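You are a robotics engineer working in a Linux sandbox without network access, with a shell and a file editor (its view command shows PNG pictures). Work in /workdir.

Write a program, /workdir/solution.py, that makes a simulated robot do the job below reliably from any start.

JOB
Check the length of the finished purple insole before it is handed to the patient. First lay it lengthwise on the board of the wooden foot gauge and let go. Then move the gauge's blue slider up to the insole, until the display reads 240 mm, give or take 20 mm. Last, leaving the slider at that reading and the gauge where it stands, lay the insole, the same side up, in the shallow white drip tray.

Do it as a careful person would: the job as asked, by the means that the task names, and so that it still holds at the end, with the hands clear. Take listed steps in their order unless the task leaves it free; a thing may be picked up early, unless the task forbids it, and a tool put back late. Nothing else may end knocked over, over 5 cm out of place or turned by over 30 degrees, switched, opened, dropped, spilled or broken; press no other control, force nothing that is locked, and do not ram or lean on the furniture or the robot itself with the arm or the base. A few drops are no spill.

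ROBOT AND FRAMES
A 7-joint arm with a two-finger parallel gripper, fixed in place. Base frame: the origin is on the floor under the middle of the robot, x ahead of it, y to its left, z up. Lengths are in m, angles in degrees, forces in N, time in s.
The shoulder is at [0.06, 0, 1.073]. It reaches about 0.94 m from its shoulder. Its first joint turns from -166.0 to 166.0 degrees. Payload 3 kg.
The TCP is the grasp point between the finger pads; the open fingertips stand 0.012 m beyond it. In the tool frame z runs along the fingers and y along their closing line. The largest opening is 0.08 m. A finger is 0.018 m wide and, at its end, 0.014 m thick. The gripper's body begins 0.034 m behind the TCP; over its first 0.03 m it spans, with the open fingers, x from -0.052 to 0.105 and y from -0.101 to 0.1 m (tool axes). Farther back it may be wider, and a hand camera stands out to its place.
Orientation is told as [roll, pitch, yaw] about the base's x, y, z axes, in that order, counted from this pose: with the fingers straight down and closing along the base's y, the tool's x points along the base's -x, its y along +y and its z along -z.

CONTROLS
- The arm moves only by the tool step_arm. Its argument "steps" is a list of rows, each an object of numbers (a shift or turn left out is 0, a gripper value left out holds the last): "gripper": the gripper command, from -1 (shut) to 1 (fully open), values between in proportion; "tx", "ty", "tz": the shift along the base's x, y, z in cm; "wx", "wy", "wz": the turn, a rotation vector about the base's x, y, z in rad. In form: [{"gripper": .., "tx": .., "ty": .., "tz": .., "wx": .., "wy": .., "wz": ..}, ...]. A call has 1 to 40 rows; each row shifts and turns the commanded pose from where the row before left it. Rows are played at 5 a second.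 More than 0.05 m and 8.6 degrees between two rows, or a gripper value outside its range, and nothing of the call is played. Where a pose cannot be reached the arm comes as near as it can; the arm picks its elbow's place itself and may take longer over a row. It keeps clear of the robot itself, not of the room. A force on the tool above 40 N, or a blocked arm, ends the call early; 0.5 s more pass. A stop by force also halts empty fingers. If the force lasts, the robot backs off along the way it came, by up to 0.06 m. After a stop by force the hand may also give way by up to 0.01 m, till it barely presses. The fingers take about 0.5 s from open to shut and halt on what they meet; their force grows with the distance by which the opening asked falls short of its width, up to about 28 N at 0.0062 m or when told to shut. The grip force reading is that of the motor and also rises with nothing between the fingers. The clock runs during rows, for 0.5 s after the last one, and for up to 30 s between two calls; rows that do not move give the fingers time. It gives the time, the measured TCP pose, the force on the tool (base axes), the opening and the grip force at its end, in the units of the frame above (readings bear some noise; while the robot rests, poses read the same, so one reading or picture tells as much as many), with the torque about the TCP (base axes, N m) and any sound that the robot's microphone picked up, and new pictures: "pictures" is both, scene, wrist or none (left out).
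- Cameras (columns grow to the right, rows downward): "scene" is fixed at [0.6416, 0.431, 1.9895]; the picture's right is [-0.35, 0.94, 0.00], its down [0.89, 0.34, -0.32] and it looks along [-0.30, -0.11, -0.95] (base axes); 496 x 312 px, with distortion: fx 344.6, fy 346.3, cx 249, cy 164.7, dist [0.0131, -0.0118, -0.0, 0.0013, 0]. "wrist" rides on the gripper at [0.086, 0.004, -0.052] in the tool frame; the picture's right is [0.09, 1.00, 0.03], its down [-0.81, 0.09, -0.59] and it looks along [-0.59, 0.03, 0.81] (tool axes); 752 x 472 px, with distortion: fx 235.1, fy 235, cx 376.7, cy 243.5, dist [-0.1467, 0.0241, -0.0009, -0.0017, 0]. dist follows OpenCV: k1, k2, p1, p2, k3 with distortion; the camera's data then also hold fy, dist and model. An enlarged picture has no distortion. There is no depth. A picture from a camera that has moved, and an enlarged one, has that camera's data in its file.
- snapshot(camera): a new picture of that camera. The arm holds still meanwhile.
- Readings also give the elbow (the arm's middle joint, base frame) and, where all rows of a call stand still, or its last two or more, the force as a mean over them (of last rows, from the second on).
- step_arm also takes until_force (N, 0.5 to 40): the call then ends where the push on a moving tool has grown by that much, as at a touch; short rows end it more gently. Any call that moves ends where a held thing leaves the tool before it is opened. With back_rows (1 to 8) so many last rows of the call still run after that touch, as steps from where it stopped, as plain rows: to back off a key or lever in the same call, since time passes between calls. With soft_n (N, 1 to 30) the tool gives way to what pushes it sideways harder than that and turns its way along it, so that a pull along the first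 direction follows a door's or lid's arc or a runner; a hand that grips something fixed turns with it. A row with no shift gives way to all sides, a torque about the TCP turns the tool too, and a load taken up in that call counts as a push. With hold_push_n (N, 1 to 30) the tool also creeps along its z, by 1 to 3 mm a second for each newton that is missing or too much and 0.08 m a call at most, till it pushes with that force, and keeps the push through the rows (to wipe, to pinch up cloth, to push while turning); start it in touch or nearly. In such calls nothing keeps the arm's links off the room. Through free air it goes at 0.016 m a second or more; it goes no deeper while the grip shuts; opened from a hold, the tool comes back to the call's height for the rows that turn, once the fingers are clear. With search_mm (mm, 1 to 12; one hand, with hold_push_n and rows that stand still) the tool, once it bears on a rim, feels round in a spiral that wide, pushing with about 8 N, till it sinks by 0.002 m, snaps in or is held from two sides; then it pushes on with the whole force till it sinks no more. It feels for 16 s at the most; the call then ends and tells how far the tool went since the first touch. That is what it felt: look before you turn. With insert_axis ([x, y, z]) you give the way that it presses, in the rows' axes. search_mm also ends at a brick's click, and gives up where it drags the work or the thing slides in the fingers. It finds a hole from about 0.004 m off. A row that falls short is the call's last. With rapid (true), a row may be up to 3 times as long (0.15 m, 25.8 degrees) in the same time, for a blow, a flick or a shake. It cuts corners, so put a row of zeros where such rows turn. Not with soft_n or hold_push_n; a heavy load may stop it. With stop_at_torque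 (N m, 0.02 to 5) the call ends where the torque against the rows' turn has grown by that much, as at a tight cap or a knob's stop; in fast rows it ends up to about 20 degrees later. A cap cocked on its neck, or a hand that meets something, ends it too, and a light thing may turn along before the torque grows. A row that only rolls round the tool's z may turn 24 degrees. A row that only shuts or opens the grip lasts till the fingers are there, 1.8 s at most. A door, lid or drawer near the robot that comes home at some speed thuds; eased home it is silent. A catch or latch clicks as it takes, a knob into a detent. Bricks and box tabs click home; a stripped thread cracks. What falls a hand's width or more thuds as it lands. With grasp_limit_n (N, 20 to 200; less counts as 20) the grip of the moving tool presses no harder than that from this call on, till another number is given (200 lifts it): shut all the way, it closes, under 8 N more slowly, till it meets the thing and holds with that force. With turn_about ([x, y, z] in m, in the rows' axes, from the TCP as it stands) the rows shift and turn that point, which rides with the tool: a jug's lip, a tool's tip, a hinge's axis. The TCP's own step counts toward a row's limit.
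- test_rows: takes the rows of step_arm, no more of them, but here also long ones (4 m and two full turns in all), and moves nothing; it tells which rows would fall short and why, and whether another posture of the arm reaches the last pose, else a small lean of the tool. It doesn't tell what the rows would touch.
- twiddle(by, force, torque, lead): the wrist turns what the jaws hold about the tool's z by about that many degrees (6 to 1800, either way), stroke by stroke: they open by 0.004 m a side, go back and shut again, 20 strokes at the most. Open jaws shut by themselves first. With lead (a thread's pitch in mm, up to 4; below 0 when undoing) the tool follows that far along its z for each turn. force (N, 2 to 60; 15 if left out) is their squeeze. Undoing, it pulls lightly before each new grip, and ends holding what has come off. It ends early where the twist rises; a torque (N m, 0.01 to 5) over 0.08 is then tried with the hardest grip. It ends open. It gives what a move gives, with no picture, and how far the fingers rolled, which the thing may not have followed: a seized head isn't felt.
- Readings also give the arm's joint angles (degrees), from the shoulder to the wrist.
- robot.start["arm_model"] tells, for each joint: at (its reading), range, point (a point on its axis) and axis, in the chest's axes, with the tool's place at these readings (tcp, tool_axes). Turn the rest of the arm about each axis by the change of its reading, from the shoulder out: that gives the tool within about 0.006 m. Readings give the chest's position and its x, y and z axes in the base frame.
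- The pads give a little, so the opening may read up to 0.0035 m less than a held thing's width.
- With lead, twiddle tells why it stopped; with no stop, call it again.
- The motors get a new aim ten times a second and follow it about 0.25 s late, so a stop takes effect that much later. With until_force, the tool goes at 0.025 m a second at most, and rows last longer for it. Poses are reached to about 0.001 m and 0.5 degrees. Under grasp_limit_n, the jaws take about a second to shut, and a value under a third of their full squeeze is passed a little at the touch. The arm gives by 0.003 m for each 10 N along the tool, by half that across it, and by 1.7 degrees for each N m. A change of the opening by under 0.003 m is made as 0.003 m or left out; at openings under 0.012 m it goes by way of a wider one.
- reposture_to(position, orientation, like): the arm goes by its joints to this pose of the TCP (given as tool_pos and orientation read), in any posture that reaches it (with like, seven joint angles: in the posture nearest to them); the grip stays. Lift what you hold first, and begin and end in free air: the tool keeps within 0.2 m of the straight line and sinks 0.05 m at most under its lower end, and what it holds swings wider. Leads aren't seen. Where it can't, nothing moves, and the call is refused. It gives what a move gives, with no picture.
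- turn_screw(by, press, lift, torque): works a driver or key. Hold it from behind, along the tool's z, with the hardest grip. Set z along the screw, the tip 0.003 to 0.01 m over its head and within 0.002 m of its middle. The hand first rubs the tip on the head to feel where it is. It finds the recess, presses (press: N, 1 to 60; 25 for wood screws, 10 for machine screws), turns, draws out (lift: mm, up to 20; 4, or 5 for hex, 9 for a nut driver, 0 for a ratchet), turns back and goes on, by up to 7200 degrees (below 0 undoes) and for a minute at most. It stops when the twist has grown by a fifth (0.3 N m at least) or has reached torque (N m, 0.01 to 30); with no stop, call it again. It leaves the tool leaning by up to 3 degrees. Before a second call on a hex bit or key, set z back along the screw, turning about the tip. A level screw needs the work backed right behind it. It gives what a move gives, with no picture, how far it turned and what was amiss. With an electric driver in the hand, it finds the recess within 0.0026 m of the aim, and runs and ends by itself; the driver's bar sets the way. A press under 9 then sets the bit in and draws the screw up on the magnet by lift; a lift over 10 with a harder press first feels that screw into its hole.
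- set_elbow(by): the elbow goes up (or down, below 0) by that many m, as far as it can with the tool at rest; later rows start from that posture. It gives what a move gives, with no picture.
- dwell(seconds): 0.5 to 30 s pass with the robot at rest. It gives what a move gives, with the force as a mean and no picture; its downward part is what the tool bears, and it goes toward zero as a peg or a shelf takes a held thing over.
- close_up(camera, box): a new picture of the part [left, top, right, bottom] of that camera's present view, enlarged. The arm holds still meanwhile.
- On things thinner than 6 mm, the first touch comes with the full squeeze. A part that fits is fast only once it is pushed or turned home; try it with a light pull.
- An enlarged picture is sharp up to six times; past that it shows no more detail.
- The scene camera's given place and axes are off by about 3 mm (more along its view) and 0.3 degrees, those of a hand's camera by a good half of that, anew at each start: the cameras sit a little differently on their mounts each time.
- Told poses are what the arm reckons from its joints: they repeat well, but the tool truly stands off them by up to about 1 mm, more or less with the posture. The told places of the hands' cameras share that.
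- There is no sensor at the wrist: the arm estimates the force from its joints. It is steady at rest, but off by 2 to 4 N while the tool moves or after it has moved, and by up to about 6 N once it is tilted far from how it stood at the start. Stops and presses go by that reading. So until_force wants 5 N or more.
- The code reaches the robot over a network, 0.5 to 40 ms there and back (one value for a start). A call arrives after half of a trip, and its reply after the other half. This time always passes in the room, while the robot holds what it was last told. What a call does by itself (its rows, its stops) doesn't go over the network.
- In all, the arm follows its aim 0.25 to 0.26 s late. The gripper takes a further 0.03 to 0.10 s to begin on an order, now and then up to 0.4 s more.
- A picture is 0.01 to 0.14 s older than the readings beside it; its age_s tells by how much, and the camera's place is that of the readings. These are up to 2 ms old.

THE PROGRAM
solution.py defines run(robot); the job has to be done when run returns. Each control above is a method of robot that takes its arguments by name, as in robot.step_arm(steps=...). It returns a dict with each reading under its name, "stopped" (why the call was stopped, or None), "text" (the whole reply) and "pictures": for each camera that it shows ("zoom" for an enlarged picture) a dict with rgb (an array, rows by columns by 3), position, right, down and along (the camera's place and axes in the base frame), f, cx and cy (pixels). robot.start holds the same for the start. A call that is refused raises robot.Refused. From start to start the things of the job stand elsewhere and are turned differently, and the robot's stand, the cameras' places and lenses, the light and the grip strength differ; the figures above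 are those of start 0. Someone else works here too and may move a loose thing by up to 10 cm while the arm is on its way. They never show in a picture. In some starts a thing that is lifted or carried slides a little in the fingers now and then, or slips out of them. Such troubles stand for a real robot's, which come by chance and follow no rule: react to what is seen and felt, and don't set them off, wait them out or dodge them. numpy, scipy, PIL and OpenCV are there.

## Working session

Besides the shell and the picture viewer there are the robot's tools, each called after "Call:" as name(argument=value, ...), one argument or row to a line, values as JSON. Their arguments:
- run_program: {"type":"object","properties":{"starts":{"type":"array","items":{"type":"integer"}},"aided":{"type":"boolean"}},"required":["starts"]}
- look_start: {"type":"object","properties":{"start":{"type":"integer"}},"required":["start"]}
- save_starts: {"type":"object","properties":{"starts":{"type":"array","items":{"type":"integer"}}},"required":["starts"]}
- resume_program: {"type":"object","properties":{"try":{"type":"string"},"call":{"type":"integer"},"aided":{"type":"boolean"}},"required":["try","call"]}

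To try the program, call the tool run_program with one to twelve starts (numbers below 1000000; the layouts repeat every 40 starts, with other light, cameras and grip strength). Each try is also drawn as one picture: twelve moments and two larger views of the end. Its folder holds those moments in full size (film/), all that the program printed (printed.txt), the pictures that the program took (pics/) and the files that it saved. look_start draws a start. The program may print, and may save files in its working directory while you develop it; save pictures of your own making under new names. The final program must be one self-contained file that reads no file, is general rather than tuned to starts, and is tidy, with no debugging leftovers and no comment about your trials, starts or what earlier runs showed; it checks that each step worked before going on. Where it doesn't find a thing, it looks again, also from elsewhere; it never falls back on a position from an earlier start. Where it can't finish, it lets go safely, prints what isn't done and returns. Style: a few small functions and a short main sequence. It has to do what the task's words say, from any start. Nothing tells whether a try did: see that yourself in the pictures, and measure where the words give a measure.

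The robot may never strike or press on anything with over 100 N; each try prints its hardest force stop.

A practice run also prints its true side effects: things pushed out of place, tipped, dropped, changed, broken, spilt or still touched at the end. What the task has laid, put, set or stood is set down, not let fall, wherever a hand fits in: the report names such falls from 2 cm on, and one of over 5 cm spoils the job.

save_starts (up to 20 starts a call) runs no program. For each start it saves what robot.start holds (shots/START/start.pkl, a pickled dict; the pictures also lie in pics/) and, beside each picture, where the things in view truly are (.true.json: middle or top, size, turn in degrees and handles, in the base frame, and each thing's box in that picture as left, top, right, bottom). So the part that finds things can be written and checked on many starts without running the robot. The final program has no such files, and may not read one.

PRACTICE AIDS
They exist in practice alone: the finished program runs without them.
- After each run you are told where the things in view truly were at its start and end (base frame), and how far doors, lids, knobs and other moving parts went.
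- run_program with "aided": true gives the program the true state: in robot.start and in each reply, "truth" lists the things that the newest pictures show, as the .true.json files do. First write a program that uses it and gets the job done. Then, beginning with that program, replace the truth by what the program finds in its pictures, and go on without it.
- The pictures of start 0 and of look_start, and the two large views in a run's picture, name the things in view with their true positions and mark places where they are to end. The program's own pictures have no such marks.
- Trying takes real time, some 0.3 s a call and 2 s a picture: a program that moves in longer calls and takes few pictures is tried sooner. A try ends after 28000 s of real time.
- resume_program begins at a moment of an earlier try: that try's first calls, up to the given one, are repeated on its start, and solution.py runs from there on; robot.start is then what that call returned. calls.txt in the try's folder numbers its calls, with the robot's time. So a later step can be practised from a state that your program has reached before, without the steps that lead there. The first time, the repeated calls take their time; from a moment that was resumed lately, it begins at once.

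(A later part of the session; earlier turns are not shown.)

```bash
cd /workdir/dev && cp sol.py sol_aslant.py && cp sol_straight.py sol.py && cat sol.py | sed -n 1,360p
```

```text
"""Lay the insole on the foot gauge, bring the slider up to it, then lay it in the drip tray.

Poses are 4 x 4 matrices. The gauge's x runs from its heel block to its slider, the insole's from heel
to toe, and the hand's away from its camera; z is up in all of them.
"""
from contextlib import suppress
from itertools import chain, product

import cv2
import numpy as np
from numpy.linalg import inv, norm
from scipy.optimize import least_squares
from scipy.spatial.transform import Rotation

WANTED, TOLERANCE = 0.240, 0.020
ATTEMPTS = 8


class Trouble(Exception):
    """A step did not turn out as it should."""


# ---------------------------------------------------------------- geometry

def frame(x=0.0, y=0.0, z=0.0, yaw=0.0, pitch=0.0, roll=0.0):
    pose = np.eye(4)
    pose[:3, :3] = Rotation.from_euler("ZYX", [yaw, pitch, roll], degrees=True).as_matrix()
    pose[:3, 3] = x, y, z
    return pose


def numbers(pose):
    """x, y, z, yaw, pitch and roll of a pose."""
    return np.r_[pose[:3, 3], Rotation.from_matrix(pose[:3, :3]).as_euler("ZYX", degrees=True)]


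def level(pose):
    return frame(*numbers(pose)[:4])


def place(pose, points):
    return np.asarray(points) @ pose[:3, :3].T + pose[:3, 3]


def apart(first, second):
    """How far a thing of the insole's size moves, at the most, from one pose to the other."""
    return norm(place(first, INSOLE) - place(second, INSOLE), axis=1).max()


def block(xs, ys, zs):
    """Corners of a box given in mm."""
    return np.array([[x, y, z] for x in xs for y in ys for z in zs]) / 1000


def outside(points, polygon):
    """Distance of 2D points from a polygon, below 0 inside it."""
    edge = np.roll(polygon, -1, 0) - polygon
    rel = points[:, None] - polygon
    along = np.clip((rel * edge).sum(2) / ((edge * edge).sum(1) + 1e-18), 0, 1)
    gap = norm(rel - along[..., None] * edge, axis=2).min(1)
    spans = (rel[..., 1] < 0) != (rel[..., 1] < edge[:, 1])
    left = (rel[..., 0] * edge[:, 1] - rel[..., 1] * edge[:, 0]) * edge[:, 1] < 0
    return np.where((spans & left).sum(1) % 2, -gap, gap)


def long_axis(points):
    """Pose along the middle of the smallest rectangle round level points, and its length."""
    middle, sides, angle = cv2.minAreaRect(points[:, :2].astype(np.float32))
    return frame(*middle, points[0, 2], angle + 90 * (sides[1] > sides[0])), max(sides)


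def off_tray(points):
    """Distance of points in the tray's frame from its outer edge, below 0 inside it."""
    corner = np.abs(points[..., :2]) - TRAY_HALF + TRAY_ROUND
    return norm(np.maximum(corner, 0), axis=-1) + np.minimum(corner.max(-1), 0) - TRAY_ROUND


# ---------------------------------------------------------------- shapes of the things

# The insole's purple face in mm: x, then y and z of its arch edge, then y and z of its outer edge.
SECTIONS = np.array([
    [-116.5, 4, 9.5, -5, 9], [-113, 10, 10, -11, 9.5], [-105, 18.2, 10.4, -19.2, 9.6],
    [-92, 25.1, 10.6, -25.8, 9.5], [-75, 28.3, 12, -29.3, 9.7], [-55, 28, 15.6, -31.2, 9.9],
    [-35, 25.5, 16.7, -32.8, 5.5], [-15, 26.9, 14.6, -35, 4], [5, 31.3, 10.5, -37.4, 4],
    [25, 35.8, 6.4, -40, 4.5], [45, 38.7, 5, -40, 4.5], [65, 39.6, 4.5, -37, 4.5], [85, 36.8, 4, -27.5, 4],
    [100, 32, 4, -17.3, 4], [111, 25.5, 4, -7, 4], [117.5, 14.5, 4, 4, 4]]) / 1000
INSOLE = np.vstack([SECTIONS[:, [0, 1, 2]], SECTIONS[::-1, [0, 3, 4]]])
WAIST, WAIST_WIDTH = frame(-0.05, 0.0015, 0, 175), 0.062

WOOD = [block((-151.5, 174), (-69, 69), (-14, 0)), block((-152.5, -135), (-49.5, 49.5), (0, 46))]
RAIL = block((-128, 170), (60, 67), (6, 13))
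KNOB = np.array([[np.cos(a), np.sin(a), z] for a in np.arange(12) * np.pi / 6 for z in (3.1, 5.1)]) / 100
SLIDER = [block((-5.3, 5.3), (-54.5, 57), (1, 31)), block((-15, 15), (57, 70.5), (1, 14)), KNOB]
BOARD_THICK, BOARD_HALF, HEEL_X, KNOB_OUT, KNOB_TOP = 0.014, 0.069, -0.135, 0.161, 0.051
KNOB_AT_ZERO = HEEL_X + 0.006
# The insole clears the slider from this height or this x on, and is carried along this y.
OVER, BEYOND, LANE = KNOB_TOP + 0.013, 0.31, -0.03

TRAY_HALF, TRAY_ROUND, TRAY_RIM, TRAY_TOP, TRAY_FLOOR = np.array([0.1295, 0.0895]), 0.034, 0.008, 0.008, 0.004

# Hue (degrees) and least saturation of the colours, in log(red / green) and log(blue / green).
COLOURS = {"purple": (64, 0.28), "blue": (129, 0.2), "wood": (-60, 0.125)}

# The share of an outline that has to agree with a fitted shape.
GAUGE_AGREES, INSOLE_AGREES = 0.5, 0.7
# How freely a fit may change the insole's x, y, z, yaw, pitch, roll and size.
SLID = (0.03, 0.03, 0, 15, 0, 0, 0)
SIZED = (0.03, 0.03, 0, 15, 0, 0, 0.05)
ANYHOW = (0.03, 0.03, 0.02, 15, 10, 10, 0)

# The fingertips below the TCP, the hand's half width, and the lower edge of its back.
TIP, HAND_HALF, HAND_BACK = 0.0128, 0.104, (0.052, 0, 0.034)
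# The hand leans back a little on the insole, which lengthens its reach.
GRASP = frame(z=TIP + 0.0015, pitch=-10)


# ---------------------------------------------------------------- seeing

def chroma(rgb):
    log = np.log(cv2.GaussianBlur(rgb.astype(np.float32), (0, 0), 0.8) + 8)
    return log[..., [0, 2]] - log[..., 1:2]


class View:
    """A picture with its camera. 'Flat' points are undistorted picture points at a focal length of 1."""

    def __init__(self, picture, cast, fix, heading=0.0):
        self.rgb, self.heading = picture["rgb"], frame(yaw=heading)
        self.eye = place(fix, picture["position"])
        self.axes = np.array([picture[k] for k in ("right", "down", "along")]) @ fix[:3, :3].T
        self.lens = np.array([[picture["f"], 0, picture["cx"]],
                              [0, picture.get("fy", picture["f"]), picture["cy"]], [0, 0, 1]])
        self.dist = np.array(picture.get("dist", np.zeros(5)), float)
        self.tint = chroma(self.rgb) - cast
        greys = self.tint[norm(self.tint, axis=2) < 0.1]
        self.tint -= np.median(greys, axis=0) if len(greys) else 0

    def flat(self, points):
        seen = (points - self.eye) @ self.axes.T
        return seen[..., :2] / np.maximum(seen[..., 2:], 0.003)

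    def pixels(self, points):
        x, y = np.moveaxis(self.flat(points), -1, 0)
        k1, k2, p1, p2, k3 = self.dist
        r = x * x + y * y
        bulge = 1 + r * (k1 + r * (k2 + r * k3)) + 2 * p1 * y + 2 * p2 * x
        return np.stack([x * bulge + p2 * r, y * bulge + p1 * r], -1) * self.lens.diagonal()[:2] + self.lens[:2, 2]

    def on_plane(self, flat, z):
        rays = np.c_[flat, np.ones(len(flat))] @ self.axes
        return self.eye + rays * (z - self.eye[2]) / np.minimum(rays[:, 2:], -0.05)

    def outside_solids(self, flat, pose, solids):
        """Distance of flat points from the joint outline of convex solids."""
        hulls = [cv2.convexHull(self.flat(place(pose, solid)).astype(np.float32), returnPoints=False)
                 for solid in solids]
        return np.min([outside(flat, self.flat(place(pose, s[h[:, 0]]))) for s, h in zip(solids, hulls)], axis=0)

    def patches(self, colour):
        """Flat outlines of the patches of a colour, the largest first."""
        hue, least = COLOURS[colour]
        cos, sin = np.cos(np.radians(hue)), np.sin(np.radians(hue))
        score = self.tint @ [cos, sin] - least - 1.5 * np.maximum(abs(self.tint @ [-sin, cos]) - 0.4 * least, 0)
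        slope = np.dstack(np.gradient(score)[::-1])
        mask = cv2.morphologyEx((score > 0).astype(np.uint8), cv2.MORPH_OPEN, np.ones((3, 3)))
        contours = cv2.findContours(mask, cv2.RETR_EXTERNAL, cv2.CHAIN_APPROX_NONE)[0]
        found = []
        for contour in sorted(contours, key=cv2.contourArea, reverse=True)[:6]:
            edge = contour[:, 0]
            edge = edge[((edge > 2) & (edge < np.array(mask.shape[::-1]) - 3)).all(1)]
            if len(edge) >= 25:
                x, y = edge[::1 + len(edge) // 250].T
                nudge = slope[y, x] * (score[y, x] / ((slope[y, x] ** 2).sum(1) + 1e-9))[:, None]
                exact = (np.c_[x, y] - np.clip(nudge, -1, 1))[:, None]
                found.append(cv2.undistortPointsIter(exact, self.lens, self.dist, None, None, (3, 40, 1e-6))[:, 0])
        return found


def fit(misfits, spreads):
    """Changes, of about the given spreads, that bring outlines onto what is seen, and the share that agrees."""
    spreads = np.array(spreads, float)
    basis = np.diag(spreads)[:, spreads > 0]
    steps = np.zeros(basis.shape[1])
    for pixels in (12, 3, 1):
        steps = least_squares(lambda s: np.concatenate([*misfits(basis @ s), s]), steps,
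                              loss="cauchy", f_scale=pixels, max_nfev=20, ftol=1e-4).x
    return basis @ steps, min(np.mean(1 / (1 + (part / 2.5) ** 2)) for part in misfits(basis @ steps))


def fit_gauge(views, pose, knob, free_z=0.0, free_knob=0.03, free_mount=0.0):
    """The gauge's pose, its knob's x and the hand camera's offset, from a guess."""
    def near(view, colour, solids):
        reach = 0.02 / norm(view.eye - pose[:3, 3])
        patches = [p for p in view.patches(colour) if np.median(view.outside_solids(p, pose, solids)) < reach]
        points = np.vstack([np.zeros((0, 2)), *patches])
        for insole in view.patches("purple")[:1]:
            points = points[outside(points, insole) > reach / 3]
        return points

    def misfits(change):
        slider = [part + [min(knob + change[4], KNOB_OUT), 0, 0] for part in SLIDER]
        for view, wood, blue in seen:
            at = frame(*-place(view.heading, [*change[5:], 0])) @ pose @ frame(*change[:4])
            yield view.lens[0, 0] * view.outside_solids(blue, at, slider)
            yield view.lens[0, 0] * np.maximum(view.outside_solids(wood, at, WOOD),
                                               -view.outside_solids(wood, at, [RAIL, *slider]))

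    seen = [(v, near(v, "wood", WOOD), near(v, "blue", [part + [knob, 0, 0] for part in SLIDER])) for v in views]
    if any(min(len(wood), len(blue)) < 20 for _, wood, blue in seen):
        return 0, pose, knob, np.zeros(2)
    change, share = fit(misfits, [0.03, 0.03, free_z, 10, free_knob, free_mount, free_mount])
    return share, pose @ frame(*change[:4]), min(knob + change[4], KNOB_OUT - 1e-6), change[5:]


def find_gauge(view, heights, free_z=0.0):
    """Pose and knob's x of the gauge, whose board is at about one of the heights."""
    fits = []
    for z, wood, blue in product(heights, view.patches("wood")[:2], view.patches("blue")[:4]):
        middle, length = long_axis(view.on_plane(wood, z))
        x, y, _ = place(inv(middle), view.on_plane(blue, z + 0.02).mean(0))
        if length > 0.15 and abs(y) < 0.05 and abs(x) < 0.22:
            knob = min(abs(x), KNOB_OUT - 0.002)
            fits.append(fit_gauge([view], middle @ frame(x, yaw=180 * (x < 0)) @ frame(-knob), knob, free_z))
    if fits:
        _, pose, knob, _ = max(fits, key=lambda found: found[0])
        share, pose, knob, _ = fit_gauge([view], pose, knob, free_z)
        if share > GAUGE_AGREES:
            return pose, knob
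    raise Trouble("the gauge is not seen")


def fit_insole(view, shape, guess, spreads):
    """The insole's pose and relative size, from a guess."""
    def misfits(change):
        rim = place(guess @ frame(*change[:6]), shape * (1 + change[6]))
        yield view.lens[0, 0] * outside(patches[0], view.flat(rim))

    patches = view.patches("purple")
    if not patches:
        return 0, guess, 1.0
    change, share = fit(misfits, spreads)
    return share, guess @ frame(*change[:6]), 1 + change[6]


def find_insole(view, shape, z, spreads=ANYHOW):
    """Pose of the insole, which lies at about the height z."""
    guesses = [long_axis(view.on_plane(patch, z + 0.006))[0] @ frame(z=-0.006, yaw=turn)
               for patch in view.patches("purple")[:1] for turn in (0, 180)]
    fits = [fit_insole(view, shape, guess, spreads) for guess in guesses]
    share, pose, _ = max(fits, key=lambda found: found[0], default=(0, None, None))
    if share < INSOLE_AGREES:
        raise Trouble("the insole is not seen")
    level_share, level_pose, _ = fit_insole(view, shape, level(pose), (*spreads[:4], 0, 0, 0))
    return level_pose if level_share > share - 0.03 else pose


def match_tray(view, around, reach, cell, turns):
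    """Best match of the tray's bright rim to the edges in a top-down picture of the plane around a pose."""
    def grid(halves):
        xs, ys = (np.arange(-int(half / cell), int(half / cell) + 1) * cell for half in halves)
        return np.stack(np.broadcast_arrays(xs, ys[:, None], 0), -1)

    def directions(image, faint):
        slope = np.dstack(np.gradient(image))
        return np.nan_to_num(slope / np.hypot(norm(slope, axis=2, keepdims=True), faint))

    plane, patch = grid(reach), grid([0.15, 0.15])
    grey = np.log(cv2.GaussianBlur(view.rgb.mean(2), (0, 0), 0.7) + 8)
    spots = np.clip(view.pixels(place(around, plane)), -9, 9999).astype(np.float32)
    edges = directions(cv2.remap(grey, spots, None, cv2.INTER_LINEAR, borderValue=np.nan), 5 * cell)
    best = (-1, around)
    for turn in turns:
        gap = off_tray(place(frame(yaw=-turn), patch))
        outer, inner = np.exp(-(gap / cell) ** 2), np.exp(-((gap + TRAY_RIM) / cell) ** 2)
        rim = directions(gap, 1e-9) * ((0.7 * inner - outer) / outer.sum())[..., None]
        score = sum(cv2.filter2D(edges[..., k], -1, rim[..., k], borderType=cv2.BORDER_CONSTANT) for k in (0, 1))
        if score.max() > best[0]:
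            best = score.max(), around @ frame(*plane.reshape(-1, 3)[score.argmax()], turn)
    return best


def find_tray(view, around, reach):
    """Pose of the tray's floor, within reach of a pose at the same height."""
    _, rough = match_tray(view, around @ frame(z=TRAY_TOP - TRAY_FLOOR), reach, 0.003, range(0, 180, 3))
    score, rim = match_tray(view, rough, (0.15, 0.11), 0.001, np.arange(-3, 3.1, 0.5))
    if score < 0.4:
        raise Trouble("the tray is not seen")
    return rim @ frame(z=TRAY_FLOOR - TRAY_TOP)


# ---------------------------------------------------------------- moving

def rows_between(start, end, step):
    """Rows along a straight line; the hand turns the way round that its last joint allows."""
    ends = np.array([numbers(start), numbers(end)])
    easy = np.degrees(np.arctan2(ends[:, 1], ends[:, 0])) + 48
    ends[:, 3] = (ends[:, 3] - easy + 180) % 360 + easy - 180
    change = ends[1] - ends[0]
    count = 1 + int(max(norm(change[:3]) / step, norm(change[3:]) / 7))
    poses = [frame(*values) for values in np.linspace(*ends, count + 1)]
    rows = [np.r_[100 * (b - a)[:3, 3], Rotation.from_matrix((b @ inv(a))[:3, :3]).as_rotvec()]
            for a, b in zip(poses, poses[1:])]
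    return [dict(zip(("tx", "ty", "tz", "wx", "wy", "wz"), row.tolist())) for row in rows]


class Arm:
    """The robot's moves and cameras."""

    def __init__(self, robot):
        self.robot, self.now = robot, robot.start
        self.casts = {name: np.median(chroma(picture["rgb"]), axis=(0, 1))
                      for name, picture in robot.start["pictures"].items()}
        self.mount, self.scene_fix = np.zeros(3), np.eye(4)
        x, y, z, yaw = numbers(self.pose)[:4]
        drawn_in = frame(*0.33 * np.array([x, y]) / np.hypot(x, y), z, yaw)
        self.lookouts = [frame(yaw=swing) @ drawn_in for swing in (0, 30, -30)]

    @property
    def pose(self):
        return frame(*self.now["tool_pos"], *self.now["orientation"][::-1])

    def play(self, poses, step, **options):
        """Go through the poses; tells why the arm stopped early, if it did."""
        rows = sum((rows_between(a, b, step) for a, b in zip([self.pose, *poses], poses)), [])
        for first in range(0, len(rows), 40):
            self.now = self.robot.step_arm(steps=rows[first:first + 40], **options)
            if self.now["stopped"]:
                break
        return self.now["stopped"]

    def move(self, *poses, step=0.035):
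        if self.play(poses, step):
            raise Trouble(self.now["stopped"])

    def rise(self, by, step=0.035):
        """Go straight up, also past a stop by what the hand was touching."""
        goal = frame(z=by) @ self.pose
        if self.play([goal], step):
            self.move(goal, step=step)

    def touch(self, pose, step=0.0014):
        """Go gently toward a pose; tells whether something stopped the hand."""
        for _ in range(4):
            before = self.pose
            if not self.play([pose], step, until_force=6):
                return False
            if norm((self.pose - before)[:3, 3]) < 0.001:
                break
        return True

    def grip(self, opening):
        """Drive the fingers to an opening, again if a stop halts them; gives the opening reached."""
        for _ in range(3):
            self.now = self.robot.step_arm(steps=[{"gripper": min(opening / 0.04 - 1, 1)}, {}], grasp_limit_n=25)
            if not self.now["stopped"]:
                break
        return self.now["opening"]

    def look(self, pose=None):
        """The hand camera's view, from as near to a pose as the arm gets."""
```

```bash
cd /workdir/dev && sed -n 360,700p sol_straight.py; cat mk.py; cat ed.py; cat lg
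```

```text
        """The hand camera's view, from as near to a pose as the arm gets."""
        if pose is not None:
            self.play([pose], 0.035)
        self.now = self.robot.step_arm(steps=[{}], pictures="wrist")
        fix = frame(*self.pose[:3, :3] @ self.mount)
        return View(self.now["pictures"]["wrist"], self.casts["wrist"], fix, self.now["orientation"][2])

    def overview(self, points=None):
        """The scene camera's view, enlarged around some points if they are given."""
        if points is None:
            picture = self.robot.snapshot(camera="scene")["pictures"]["scene"]
        else:
            whole = View(self.robot.start["pictures"]["scene"], self.casts["scene"], self.scene_fix)
            spots = np.clip(whole.pixels(points), 0, whole.rgb.shape[1::-1]).astype(int)
            box = [*spots.min(0).tolist(), *spots.max(0).tolist()]
            picture = self.robot.close_up(camera="scene", box=box)["pictures"]["zoom"]
        return View(picture, self.casts["scene"], self.scene_fix)

    def look_around(self):
        """The scene camera's view, then both cameras' views with the hand at one lookout after another."""
        yield self.overview()
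        for lookout in self.lookouts:
            from_hand = self.look(lookout)
            yield from (self.overview(), from_hand)

    def search(self, find, *views):
        """What a finder makes of the given views, or else of a look around."""
        for view in chain(views, self.look_around()):
            with suppress(Trouble):
                return find(view)
        return find(self.overview())


# ---------------------------------------------------------------- the job

class Job:
    """Where the things were last seen, and the steps of the job."""

    def __init__(self, robot):
        self.arm = Arm(robot)
        self.gauge = self.knob = self.insole = self.tray = None
        self.size = self.measured = None
        self.held = None

    @property
    def shape(self):
        return INSOLE * (self.size or 1)

    @property
    def reading(self):
        return self.knob - KNOB_AT_ZERO

    def from_gauge(self, pose):
        """x, y, z and yaw of a pose, counted from the gauge."""
        return numbers(inv(self.gauge) @ pose)[:4]

    def look_at(self, pose):
        x, y, _, _ = self.from_gauge(pose)
        return self.arm.look(self.gauge @ frame(max(x - 0.06, 0.04), min(y - 0.02, 0.05), 0.15, 90))

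    def survey(self):
        """Find the gauge, feel its height, and true both cameras up on it."""
        arm = self.arm
        rough, knob = arm.search(lambda view: find_gauge(view, (0.8, 0.9, 1.0, 1.1), free_z=0.1))
        zoom = arm.overview(place(rough, block((-190, 200), (-100, 100), (0, 30))))
        views = [arm.look(rough @ spot) for spot in (frame(0.14, 0, 0.17, 180), frame(0.04, -0.02, 0.15, 90))]
        gauge, knob = find_gauge(views[1], [rough[2, 3]], free_z=0.05)
        share, gauge, self.knob, offset = fit_gauge(views, gauge, knob, free_z=0.05, free_mount=0.01)
        if share < GAUGE_AGREES or norm(offset) > 0.01:
            raise Trouble("the gauge is not where it was seen")
        arm.move(gauge @ frame(0.02, 0, TIP + 0.015, 90), step=0.02)
        if not arm.touch(gauge @ frame(0.02, 0, TIP - 0.015, 90)):
            raise Trouble("the gauge's board is not felt")
        higher = arm.pose[2, 3] - TIP - gauge[2, 3]
        arm.rise(0.13)
        self.gauge = frame(z=higher) @ gauge
        arm.mount = arm.mount + [*offset, higher]
        arm.lookouts = [self.gauge @ frame(x, -0.04, 0.22, 90) for x in (0.04, 0.3, 0.5)]
        share, rough, _, _ = fit_gauge([zoom], rough, self.knob, free_z=0.1, free_knob=0)
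        if share > GAUGE_AGREES and apart(rough, self.gauge) < 0.03:
            arm.scene_fix = self.gauge @ inv(rough) @ arm.scene_fix

    def read_gauge(self):
        height = self.gauge[2, 3]
        self.gauge, self.knob = self.arm.search(lambda view: find_gauge(view, [height]), self.look_at(self.gauge))

    def locate_insole(self):
        """Look at the insole from above; the first look also gives its size."""
        worktop = self.gauge[2, 3] - BOARD_THICK
        rough, self.insole = self.insole, None
        if rough is None:
            rough = self.arm.search(lambda view: find_insole(view, self.shape, worktop, SLID))
        view = self.look_at(rough)
        if self.size is None:
            self.size = fit_insole(view, INSOLE, find_insole(view, INSOLE, worktop, SLID), SIZED)[2]
        self.insole = find_insole(view, self.shape, self.gauge[2, 3])

    def locate_tray(self):
        rough, self.tray = self.tray, None
        if rough is None:
            worktop = self.gauge @ frame(0.45, 0.05, TRAY_FLOOR - BOARD_THICK)
            rough = self.arm.search(lambda view: find_tray(view, worktop, (0.45, 0.3)))
        self.tray = find_tray(self.look_at(rough), rough, (0.25, 0.21))

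    def follow(self, pose, find):
        """A thing's pose as last seen, or its new one if the scene camera shows that it has been moved."""
        with suppress(Trouble):
            seen = find(self.arm.overview())
            if apart(seen, pose) > 0.012:
                return seen
        return pose

    def ease_out(self):
        """Draw the insole aside with the fingertips, to make room for a finger beside it."""
        arm = self.arm
        x, y = self.from_gauge(self.insole)[0], self.from_gauge(self.insole @ WAIST)[1]
        shift = np.array([-x, -y, 0] if x < self.knob else [max(BEYOND - x, 0), 0.004 - BOARD_HALF - y, 0])
        shift *= 0.04 / max(norm(shift), 0.04)
        spot = level(self.insole @ frame(0.005, 0, 0, 180))
        arm.rise(0.03)
        arm.grip(0)
        arm.move(spot @ frame(z=0.05))
        if not arm.touch(spot @ frame(z=TIP - 0.002)):
            raise Trouble("the insole is not felt")
        pressed = frame(z=-0.002) @ arm.pose
        arm.move(pressed, frame(*self.gauge[:3, :3] @ shift) @ pressed, step=0.002)
        arm.rise(0.08)

    def straddle(self):
        """Lower the fingers on both sides of the insole's waist; tells how far above its underside they stop."""
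        arm, waist = self.arm, self.insole @ WAIST
        near, slope = waist @ frame(z=0.02) @ GRASP, norm(waist[:2, 2])
        arm.grip(WAIST_WIDTH * self.size + 0.008)
        arm.move(*(frame(z=height + 0.15 * slope) @ near for height in (0.08, 0.04)))
        arm.touch(near, step=0.004)
        share, seen, _ = fit_insole(arm.look(), self.shape, self.insole, ANYHOW)
        if share < INSOLE_AGREES or apart(seen, self.insole) > 0.015:
            raise Trouble("the insole has been moved")
        self.insole, waist = seen, seen @ WAIST
        arm.touch(waist @ frame(z=0.018) @ GRASP, step=0.003)
        if arm.touch(waist @ frame(z=-0.005) @ GRASP):
            arm.rise(0.0005)
        return (inv(waist) @ arm.pose @ inv(GRASP))[2, 3]

    def pick(self):
        """Take the insole by its waist and lift it clear."""
        arm = self.arm
        for allowed in (0.0025, 0.0025, 0.0025, 0.005):
            self.locate_insole()
            if self.from_gauge(self.insole)[2] < -BOARD_THICK - 0.012:
                raise Trouble("the insole lies below the worktop, where the hand does not fit")
            if self.insole[2, 2] > np.cos(np.radians(35)) and self.straddle() < allowed:
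                break
            self.ease_out()
        else:
            raise Trouble("there is no room for the fingers beside the insole")
        if abs(arm.grip(0) - WAIST_WIDTH * self.size) > 0.005:
            raise Trouble("the fingers missed the insole")
        self.held = inv(arm.pose) @ self.insole
        x, _, z, _ = self.from_gauge(self.insole)
        lift = [-0.002, 0.008, max(OVER - z, 0.02) if x < BEYOND - 0.01 else 0.025]
        self.carry(frame(*self.gauge[:3, :3] @ lift) @ self.insole, step=0.01)

    def carry(self, *poses, step=0.02):
        """Bring the held insole through the poses, then see how it sits in the fingers."""
        arm = self.arm
        arm.move(*(pose @ inv(self.held) for pose in poses), step=step)
        view = arm.look()
        if arm.now["opening"] < 0.04:
            raise Trouble("the insole slipped out")
        share, self.insole, _ = fit_insole(view, self.shape, arm.pose @ self.held, ANYHOW)
        if share < INSOLE_AGREES or apart(self.insole, arm.pose @ inv(WAIST @ GRASP)) > 0.055:
            raise Trouble("the insole does not sit well in the fingers")
        self.held = inv(arm.pose) @ self.insole

    def way(self, start, end):
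        """The insole's poses from one x to another: low along the worktop, high across the slider."""
        xs, ys, zs = np.transpose([[0, 0.002, OVER], [self.knob + 0.025, 0.005, OVER],
                                   [BEYOND, LANE, OVER], [BEYOND + 0.03, LANE, 0.018]])
        stops = sorted([start, end, *xs[(xs - start) * (xs - end) < 0]], key=lambda x: abs(x - start))
        return [self.gauge @ frame(x, np.interp(x, xs, ys), np.interp(x, xs, zs)) for x in stops]

    def set_down(self, goal):
        """Lower the held insole onto a place until that is felt, and let go."""
        arm = self.arm
        arm.move(frame(z=0.008) @ goal @ inv(self.held), step=0.01)
        if not arm.touch(frame(z=-0.008) @ goal @ inv(self.held)):
            raise Trouble("nothing is felt under the insole")
        arm.rise(0.001)
        arm.grip(arm.now["opening"] + 0.01)
        self.held, self.insole = None, goal
        arm.rise(0.1, step=0.015)

    def let_go(self):
        """Set down what is held, open the fingers and rise."""
        arm = self.arm
        if self.held is not None:
            self.insole, self.held = arm.pose @ self.held, None
            if arm.grip(0) > 0.03:
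                arm.touch(frame(z=-0.12) @ arm.pose)
        arm.grip(max(arm.now["opening"] + 0.01, 0.04))
        if self.gauge is not None:
            arm.rise(max(0.13 - self.from_gauge(arm.pose)[2], 0), step=0.015)

    def move_slider(self, reading):
        """Take the slider by its knob, bring it to a reading and look where it stands."""
        arm = self.arm
        arm.grip(0.045)
        arm.move(self.gauge @ frame(self.knob, 0, KNOB_TOP + TIP + 0.01, 90))
        if arm.touch(self.gauge @ frame(self.knob, 0, KNOB_TOP - 0.003, 90)) or abs(arm.grip(0) - 0.02) > 0.005:
            raise Trouble("the fingers missed the slider's knob")
        arm.move(self.gauge @ frame(KNOB_AT_ZERO + reading, 0, KNOB_TOP - 0.003, 90), step=0.004)
        arm.grip(0.045)
        arm.rise(0.05)
        self.read_gauge()

    def lies_on_board(self):
        """Look whether the insole lies flat between the heel block and the slider."""
        self.locate_insole()
        x, y, z = place(inv(self.gauge) @ self.insole, self.shape * [1, 1, 0]).T
        return x.min() > HEEL_X - 0.005 and x.max() < self.knob and abs(y).max() < BOARD_HALF and abs(z).max() < 0.005

    def tray_goal(self):
        """The pose in the tray farthest from its rim, with the hand short of whatever stands beyond it."""
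        ahead = inv(self.tray)[:3, :3] @ self.gauge[:3, 0]
        far_side = (TRAY_HALF - TRAY_ROUND) @ abs(ahead[:2]) + TRAY_ROUND
        toward = 0 if ahead[1] > 0 else 180
        poses = [frame(x, y, 0, toward + turn) for turn in range(-24, 25, 2)
                 for x in np.arange(-0.004, 0.0041, 0.001) for y in np.arange(-0.04, 0.041, 0.002)]
        poses = [pose for pose in poses if (pose @ WAIST)[:3, 3] @ ahead + HAND_HALF + TRAY_RIM < far_side]
        return self.tray @ min(poses, key=lambda pose: off_tray(place(pose, self.shape)).max())

    def lay_on_gauge(self):
        """Lay the insole lengthwise on the board, its heel toward the heel block."""
        self.read_gauge()
        if self.reading < np.ptp(self.shape[:, 0]) + 0.03:
            self.move_slider(KNOB_OUT - KNOB_AT_ZERO - 0.005)
        self.pick()
        gauge = self.gauge = self.follow(self.gauge, lambda view: find_gauge(view, [self.gauge[2, 3]])[0])
        goal = gauge @ frame(HEEL_X + 0.008 - self.shape[:, 0].min(), 0.002)
        x, _, z, yaw = self.from_gauge(self.insole)
        way = self.way(x, self.from_gauge(goal)[0] + 0.018)
        y = self.from_gauge(way[0])[1]
        self.carry(*(gauge @ frame(x, y, z + 0.005, turn) for turn in np.linspace((yaw - 90) % 360 - 270, 0, 3)))
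        self.carry(*way, step=0.03)
        self.carry(goal @ frame(0.018, 0, OVER), goal @ frame(0.012, 0, 0.015), step=0.012)
        hand_back = place(inv(gauge) @ goal @ inv(self.held), HAND_BACK)[0]
        self.set_down(goal @ frame(max(HEEL_X + 0.01 - hand_back, 0)))
        self.read_gauge()
        if not self.lies_on_board():
            raise Trouble("the insole does not lie lengthwise on the board")

    def measure(self):
        """Bring the slider up to the insole's toe."""
        self.read_gauge()
        if not self.lies_on_board():
            self.lay_on_gauge()
        self.move_slider(np.ptp(self.shape[:, 0]) + 0.006)
        if not self.lies_on_board():
            raise Trouble("the insole has left its place on the board")
        toe = place(inv(self.gauge) @ self.insole, self.shape)[:, 0].max() - HEEL_X
        if self.reading - toe > 0.006 or abs(self.reading - WANTED) > TOLERANCE:
            raise Trouble(f"the slider stands at {1000 * self.reading:.0f} mm, the toe at {1000 * toe:.0f} mm")
        self.measured = self.reading

    def lay_in_tray(self):
        """Carry the insole across the slider and lay it within the tray's rim."""
        self.locate_tray()
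        self.pick()
        self.tray = self.follow(self.tray, lambda view: find_tray(view, self.tray, (0.25, 0.21)))
        goal = self.tray_goal()
        for stop in (BEYOND + 0.03, self.from_gauge(goal)[0] - 0.07):
            x = self.from_gauge(self.insole)[0]
            if x < stop:
                self.carry(*self.way(x, stop)[1:], step=0.03)
        self.carry(goal @ frame(z=0.025))
        self.set_down(goal)
        self.locate_tray()
        self.locate_insole()
        if off_tray(place(inv(self.tray) @ self.insole, self.shape)).max() > -TRAY_RIM / 2:
            raise Trouble("the insole does not lie within the tray")

    def keep_reading(self):
        """See that the slider still stands at the reading, and put it back if it was pushed."""
        self.read_gauge()
        if abs(self.reading - self.measured) > 0.006:
            self.move_slider(self.measured)
        if abs(self.reading - self.measured) > 0.006:
            raise Trouble("the slider does not stand at the reading")

    def attempt(self, step):
        """Try a step until it has worked; tells whether it has."""
        mishaps = (Trouble, self.arm.robot.Refused)
        for _ in range(ATTEMPTS):
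            try:
                step()
                return True
            except mishaps as trouble:
                print(f"Trouble: {trouble}")
                with suppress(*mishaps):
                    self.let_go()
        return False


def run(robot):
    job = Job(robot)
    steps = [(job.survey, "finding the gauge"),
             (job.lay_on_gauge, "laying the insole on the gauge"),
             (job.measure, "moving the slider up to the insole"),
             (job.lay_in_tray, "laying the insole in the tray"),
             (job.keep_reading, "leaving the slider at its reading")]
    for done, (step, _) in enumerate(steps):
        if not job.attempt(step):
            print("Not done:", ", ".join(words for _, words in steps[done:]))
            return
    print(f"Done: the gauge reads {1000 * job.reading:.0f} mm and the insole lies in the tray.")
import sys
from common import load
D=eval(sys.argv[1]) if len(sys.argv)>1 else {}
D={tuple(load(s)[0]['tool_pos']):[({'g':'lay_on_gauge','t':'lay_in_tray'}[a],b,c) for a,b,c in v] for s,v in D.items()}
open('/workdir/solution.py','w').write(open('/workdir/dev/sol.py').read().replace('range(5):\n            try:','range(5+4*bool(_DROPS)):\n            try:')+open('/workdir/dev/wrap.py').read()+f"_DROPS.update({D})\n")
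def edit(*pairs,f='/workdir/dev/sol.py'):
    s=open(f).read()
    for a,b in zip(pairs[::2],pairs[1::2]):
        assert s.count(a)>=1,a
        s=s.replace(a,b)
    open(f,'w').write(s)
def between(a,b,new,f='/workdir/dev/sol.py'):
    s=open(f).read(); i=s.index(a); j=s.index(b,i) if b else len(s); open(f,'w').write(s[:i]+new+s[j:])
#!/bin/bash
# usage: lg RUN
sed 's/: the force on.*//; s/j4.7 [-0-9.]* [-0-9.]* //; s/ [0-9.]*s$//; s/  */ /g' /workdir/runs/$1/log.txt | grep -Ev "fit_(gauge|insole) (0|0\.[0-5][0-9]?) "
```

```bash
cd /workdir/dev && cp sol.py ../solution.py; cat wrap.py; for s in 36 37 38; do echo == $s; cat ../runs/016_start$s/printed.txt | head -30; done; grep -n "force on" ../runs/016_start3[678]/log.txt | cut -c1-330 | grep -v until_force | head -40
```

```text
# ======== development logging only
import pickle, time, builtins
np.set_printoptions(precision=1, suppress=True, linewidth=200)
_run = run
_L = []
_S = {}
def _log(*a): _L.append(" ".join(str(x) for x in a))
def _loc(p):
    n = numbers(inv(_S.get("G", np.eye(4))) @ p); n[:3] *= 1000; return n
def _truth(r):
    T = {t["name"]: t for t in r.get("truth", [])}
    if "G" not in _S and "foot gauge board" in T:
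        b = np.array(T["foot gauge board"]["top"]); h = T["foot gauge slider"]["handles"][0] - b
        _S["G"] = frame(*b, np.degrees(np.arctan2(h[1], h[0])))
    o = []
    if "finished insole" in T:
        t = T["finished insole"]; o += ["ins", _loc(frame(*np.array(t["centre"]) - [0, 0, .0087], t["yaw"]))[:4], "tilt", t["tilt"]]
    if "drip mat" in T: t = T["drip mat"]; o += ["tray", _loc(frame(*t["top"], t["yaw"]))[:4]]
    if "foot gauge board" in T: t = T["foot gauge board"]; o += ["gauge", _loc(frame(*t["top"], t["yaw"]))[:4]]
    if "foot gauge slider" in T: o += ["read", round(290 - 1000 * T["foot gauge slider"]["now"], 1)]
    if o: _log("        TRUE", *o)
_DROPS = {}
def _maybe_drop(s, name, k):
    todo = _DROPS.get(tuple(s.start["tool_pos"])); j = _S.get("job")
    if not todo or name != "step_arm" or not j or j.held is None or todo[0][0] not in _S["stack"] or _S["stack"][-2:] == ["pick", "carry"]: return False
    P = j.arm.pose; _, idx, val = todo[0]; a = _loc(P @ j.held)[idx]
    for i, row in enumerate(k["steps"]):
        P = P.copy(); P[:3, 3] += [row.get(c, 0) / 100 for c in ("tx", "ty", "tz")]
        P[:3, :3] = Rotation.from_rotvec([row.get(c, 0) for c in ("wx", "wy", "wz")]).as_matrix() @ P[:3, :3]
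        b = _loc(P @ j.held)[idx]
        if (a - val) * (b - val) <= 0 and abs(a - b) < 100:
            fr = (val - a) / (b - a + 1e-9)
            k["steps"] = k["steps"][:i] + [{c: v * float(fr) for c, v in row.items()}, {"gripper": 0.72}, {}]; todo.pop(0); return True
        a = b
class _R:
    def __init__(s, r): s.r = r; s.start = r.start; s.Refused = r.Refused; s.n = 0; s.all = []; _truth(r.start)
    def __getattr__(s, name):
        def call(**k):
            drop = _maybe_drop(s, name, k)
            r = getattr(s.r, name)(**k); s.n += 1
            if drop: r = dict(r, stopped="TEST DROP")
            if "tool_pos" in r:
                _log(f"  #{s.n} t={r['time']}", _loc(frame(*r["tool_pos"], *r["orientation"][::-1])), "op", r["opening"], "F", r["wrist_force"], "j4/7", r["joint angles"][3], r["joint angles"][6], "touch" if "until_force" in k else "", (r["stopped"] or "")[:400 if "limit" in (r["stopped"] or "") else 50], [(a, r[a]) for a in r if a not in s.start and a[:4] not in ("join", "stop", "mean")] or "")
            else: _log(f"  #{s.n}", name)
            if r.get("pictures"): _truth(r); s.all.append((s.n, name, r.get("truth"), r.get("tool_pos"), r.get("orientation"), list(_S.get("stack", [])), {c: {k: v for k, v in p.items() if k != "rgb"} for c, p in r["pictures"].items()}))
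            return r
        return call
def _trace(owner, name, show):
    f = getattr(owner, name) if owner else globals()[name]
    def g(*a, **k):
        if owner is Job: _log(">>", name)
        t = time.process_time()
        _S.setdefault("stack", []).append(name)
        try: r = f(*a, **k)
        except Trouble as e: _log("   !!", name, e); raise
        finally: _S["stack"].pop()
        if show: _log("     ==", name, *show(r, a), f"{time.process_time()-t:.1f}s")
        return r
    g.__name__ = name
    setattr(owner, name, g) if owner else globals().__setitem__(name, g)
_trace(None, "fit_gauge", lambda r, a: [round(r[0], 2), _loc(r[1]), "read", round((r[2] - KNOB_AT_ZERO) * 1000, 1), r[3] * 1000])
_trace(None, "fit_insole", lambda r, a: [round(r[0], 2), _loc(r[1]), round(r[2], 4)])
_trace(None, "match_tray", lambda r, a: [round(r[0], 2), _loc(r[1])])
for _n in [n for n, f in vars(Job).items() if callable(f) and n[0] != "_" and n not in ("from_gauge", "look_at", "attempt", "way")]:
    _trace(Job, _n, (lambda r, a: [_S.__setitem__("job", a[0]) or "mount", a[0].arm.mount * 1000, _loc(a[0].gauge)]) if _n == "survey" else None)
def print(*a): _log("PRINT", *a); builtins.print(*a)
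def run(robot):
    r = _R(robot)
    try: _run(r)
    finally:
        open("log.txt", "w").write("\n".join(_L) + "\n")
        j = _S.get("job")
        pickle.dump(dict(calls=r.all, G=_S.get("G"), mount=j and j.arm.mount, fix=j and j.arm.scene_fix, gauge=j and j.gauge), open("log.pkl", "wb"))
== 36
Trouble: TEST DROP
Trouble: the fingers missed the insole
Trouble: the fingers missed the insole
Trouble: stopped in row 12: the force on the tool passed its limit at 76 N (the readings are from after the stop); the commanded pose is now the measured one
Trouble: TEST DROP
Trouble: the insole has been moved
Trouble: stopped in row 1: the force on the tool passed its limit at 72 N (the readings are from after the stop); the commanded pose is now the measured one
Trouble: the fingers missed the insole
Not done: laying the insole on the gauge, moving the slider up to the insole, laying the insole in the tray, leaving the slider at its reading
== 37
Trouble: TEST DROP
Trouble: stopped in row 1: the force on the tool passed its limit at 130 N (the readings are from after the stop); the commanded pose is now the measured one
Trouble: TEST DROP
Trouble: the insole lies below the worktop, where the hand does not fit
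Trouble: the insole lies below the worktop, where the hand does not fit
Trouble: the insole lies below the worktop, where the hand does not fit
Trouble: the insole lies below the worktop, where the hand does not fit
Trouble: the insole lies below the worktop, where the hand does not fit
Not done: laying the insole on the gauge, moving the slider up to the insole, laying the insole in the tray, leaving the slider at its reading
== 38
Trouble: TEST DROP
Trouble: TEST DROP
Trouble: stopped in row 8: the force on the tool passed its limit at 116 N (the readings are from after the stop); the commanded pose is now the measured one
Trouble: TEST DROP
Done: the gauge reads 234 mm and the insole lies in the tray.
../runs/016_start36/log.txt:22:  #8 t=15.9 [18.6  0.5 12.4 89.7  0.1  0. ] op 0.08 F [-0.3, -0.8, 0.4] j4/7 97.0 27.5 touch stopped in row 14: the force on the tool changed b 
../runs/016_start36/log.txt:23:  #9 t=17.3 [18.5  0.5 12.4 89.7  0.1  0. ] op 0.08 F [-0.1, -0.5, 0.5] j4/7 97.0 27.5 touch stopped in row 4: the force on the tool changed by 
../runs/016_start36/log.txt:59:  #21 t=35.5 [288.6 -54.6  10.1 175.2 -10.2   0.5] op 0.0692 F [0.3, -0.3, 0.4] j4/7 124.0 -96.7 touch stopped in row 11: the force on the tool changed b 
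../runs/016_start36/log.txt:60:  #22 t=36.8 [288.6 -54.8  10.3 175.2  -9.7   0.9] op 0.0692 F [-0.4, 0.0, 0.5] j4/7 123.7 -96.2 touch stopped in row 4: the force on the tool changed by 
../runs/016_start36/log.txt:66:  #27 t=47.3 [343.8 -56.8   8.3 179.9   0.1  -0.1] op 0.0 F [-1.0, 0.4, 1.2] j4/7 124.2 -95.4 touch stopped in row 24: the force on the tool changed b 
../runs/016_start36/log.txt:67:  #28 t=48.6 [343.9 -56.7   8.3 179.9   0.1  -0.1] op 0.0 F [-0.1, 0.0, 0.6] j4/7 124.2 -95.4 touch stopped in row 4: the force on the tool changed by 
../runs/016_start36/log.txt:85:  #38 t=68.8 [288.8 -63.9  -0.4 174.6  -9.8   0. ] op 0.0698 F [-0.8, 1.5, 0.1] j4/7 126.8 -96.2 touch stopped in row 17: the force on the tool changed b 
../runs/016_start36/log.txt:86:  #39 t=70.4 [289.1 -63.7  -0.1 174.7  -9.7   0.2] op 0.0698 F [-0.6, -0.3, 0.0] j4/7 126.5 -96.1 touch stopped in row 3: the force on the tool changed by 
../runs/016_start36/log.txt:136:  #60 t=106.0 [198.7  47.6  31.3  92.6 -12.1  31.1] op 0.07 F [-0.3, -0.8, 1.1] j4/7 106.4 -31.9 touch stopped in row 15: the force on the tool changed b 
../runs/016_start36/log.txt:137:  #61 t=107.1 [198.8  47.5  31.3  92.5 -12.1  31.1] op 0.07 F [-1.5, -0.7, 1.1] j4/7 106.4 -31.9 touch stopped in row 3: the force on the tool changed by 
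../runs/016_start36/log.txt:169:  #75 t=131.0 [189.   43.7  26.8  85.6 -11.7  22.1] op 0.07 F [-0.4, 0.2, 0.7] j4/7 110.8 -15.2 touch stopped in row 12: the force on the tool changed b 
../runs/016_start36/log.txt:170:  #76 t=132.3 [189.5  43.4  26.7  85.7 -11.5  22.1] op 0.07 F [0.2, 0.5, 1.3] j4/7 110.7 -15.3 touch stopped in row 4: the force on the tool changed by 
../runs/016_start36/log.txt:176:  #81 t=143.8 [183.8  -9.8  22.2  94.2  -0.3   0.3] op 0.0 F [-0.3, -1.3, 1.9] j4/7 111.8 5.0 touch stopped in row 25: the force on the tool changed b 
../runs/016_start36/log.txt:177:  #82 t=145.2 [184.1 -10.   22.2  94.2  -0.1   0.2] op 0.0 F [-0.5, -0.9, 0.3] j4/7 111.7 5.1 touch stopped in row 4: the force on the tool changed by 
../runs/016_start36/log.txt:195:  #92 t=166.2 [191.2  34.2  20.9  91.5 -14.4  13.1] op 0.07 F [-0.2, -0.9, 1.0] j4/7 114.3 -12.1 touch stopped in row 16: the force on the tool changed b 
../runs/016_start36/log.txt:196:  #93 t=167.8 [191.3  33.9  20.6  91.6 -14.6  12.7] op 0.07 F [0.0, -1.3, 1.2] j4/7 114.6 -11.8 touch stopped in row 5: the force on the tool changed by 
../runs/016_start36/log.txt:228:  #107 t=190.5 [177.1  33.9  31.8  92.1 -14.   19.3] op 0.07 F [-0.1, -0.5, 0.8] j4/7 112.9 -19.2 touch stopped in row 9: the force on the tool changed by 
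../runs/016_start36/log.txt:229:  #108 t=191.8 [177.1  33.6  31.5  92.1 -14.   19.3] op 0.07 F [0.6, 0.3, 2.5] j4/7 112.9 -19.3 touch stopped in row 4: the force on the tool changed by 
../runs/016_start36/log.txt:235:  #113 t=203.2 [177.5 -19.3  23.  100.5   0.    0.2] op 0.0 F [-1.2, -1.3, 0.7] j4/7 113.4 -0.4 touch stopped in row 25: the force on the tool changed b 
../runs/016_start36/log.txt:236:  #114 t=204.5 [177.5 -19.2  23.  100.5   0.    0.2] op 0.0 F [-0.6, -0.4, 0.0] j4/7 113.4 -0.4 touch stopped in row 4: the force on the tool changed by 
../runs/016_start36/log.txt:254:  #124 t=225.3 [187.2  23.9  25.5  90.2 -14.5  15.4] op 0.0694 F [0.1, -1.3, 1.8] j4/7 116.5 -14.0 touch stopped in row 14: the force on the tool changed b 
../runs/016_start36/log.txt:255:  #125 t=226.7 [187.3  23.8  25.5  90.2 -14.5  15.4] op 0.0694 F [0.2, -1.8, 1.5] j4/7 116.6 -13.9 touch stopped in row 4: the force on the tool changed by 
../runs/016_start36/log.txt:261:  #130 t=237.8 [187.7 -30.1  19.9  97.6  -0.3   0.2] op 0.0 F [-1.0, -1.4, 0.9] j4/7 116.7 1.7 touch stopped in row 25: the force on the tool changed b 
../runs/016_start36/log.txt:262:  #131 t=239.1 [187.8 -29.7  19.9  98.   -0.3   0.2] op 0.0 F [-0.8, -0.8, 1.4] j4/7 116.6 1.4 touch stopped in row 4: the force on the tool changed by 
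../runs/016_start36/log.txt:280:  #141 t=259.6 [197.4  14.   21.2  92.  -14.6  10.2] op 0.07 F [0.0, -0.2, 1.5] j4/7 119.2 -10.0 touch stopped in row 13: the force on the tool changed b 
../runs/016_start36/log.txt:281:  #142 t=260.9 [197.2  14.2  21.2  91.7 -14.7  10.3] op 0.07 F [0.3, -1.4, 1.4] j4/7 119.2 -9.7 touch stopped in row 4: the force on the tool changed by 
../runs/016_start36/log.txt:287:  #147 t=272.0 [200.4 -38.1  18.5  98.2   0.2  -0.1] op 0.0 F [-1.2, -1.0, 0.7] j4/7 118.5 0.1 touch stopped in row 25: the force on the tool changed b 
../runs/016_start36/log.txt:288:  #148 t=273.3 [200.3 -38.1  18.5  98.4  -0.1  -0.3] op 0.0 F [-0.6, -0.9, 0.8] j4/7 118.8 0.1 touch stopped in row 4: the force on the tool changed by 
../runs/016_start36/log.txt:289:  #149 t=276.2 [214.1 -49.4  16.2  98.4  -0.1  -0.3] op 0.0 F [-0.9, -0.2, 0.8] j4/7 121.8 -1.1  stopped in row 12: the force on the tool passed its limit at 76 N (the readings are from after the stop); the commanded pose is now the measured one 
../runs/016_start36/log.txt:290:   !! ease_out stopped in row 12: the force on the tool passed its limit at 76 N (the readings are from after the stop); the commanded pose is now the measured one
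../runs/016_start36/log.txt:291:   !! pick stopped in row 12: the force on the tool passed its limit at 76 N (the readings are from after the stop); the commanded pose is now the measured one
../runs/016_start36/log.txt:292:   !! lay_on_gauge stopped in row 12: the force on the tool passed its limit at 76 N (the readings are from after the stop); the commanded pose is now the measured one
../runs/016_start36/log.txt:293:PRINT Trouble: stopped in row 12: the force on the tool passed its limit at 76 N (the readings are from after the stop); the commanded pose is now the measured one
../runs/016_start36/log.txt:295:  #150 t=277.0 [214.  -49.3  17.6  98.3  -0.2  -0.1] op 0.033 F [-0.6, -1.3, 0.7] j4/7 121.7 -1.0  stopped in row 1: the force on the tool passed its limit at 96 N (the readings are from after the stop); the commanded pose is now the measured one 
../runs/016_start36/log.txt:330:  #168 t=305.4 [210.2   3.5  63.8 101.9 -16.9  -0.8] op 0.0696 F [0.8, -2.0, 1.9] j4/7 121.8 -5.2 touch stopped in row 10: the force on the tool changed b 
../runs/016_start36/log.txt:331:  #169 t=306.5 [210.2   3.7  63.6 102.  -16.9  -0.8] op 0.0696 F [0.0, -0.5, 1.8] j4/7 121.8 -5.3 touch stopped in row 3: the force on the tool changed by 
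../runs/016_start36/log.txt:335:  #171 t=308.5 [210.3   3.5  62.8 101.8 -16.9  -0.5] op 0.0696 F [-1.4, -0.8, 2.2] j4/7 121.8 -5.7 touch stopped in row 3: the force on the tool changed by 
../runs/016_start36/log.txt:336:  #172 t=310.1 [210.    3.4  63.  101.9 -16.8  -0.7] op 0.0696 F [-0.4, -1.5, 3.5] j4/7 121.8 -5.2 touch stopped in row 5: the force on the tool changed by 
../runs/016_start36/log.txt:342:  #177 t=320.6 [225.5 -47.7  15.2 107.1   0.   -0.1] op 0.0 F [-0.2, 0.4, 1.4] j4/7 121.6 -10.3 touch stopped in row 23: the force on the tool changed b 
../runs/016_start36/log.txt:343:  #178 t=321.9 [225.6 -47.7  15.2 107.1   0.   -0.1] op 0.0 F [-0.6, -0.2, 1.2] j4/7 121.6 -10.3 touch stopped in row 4: the force on the tool changed by 
```

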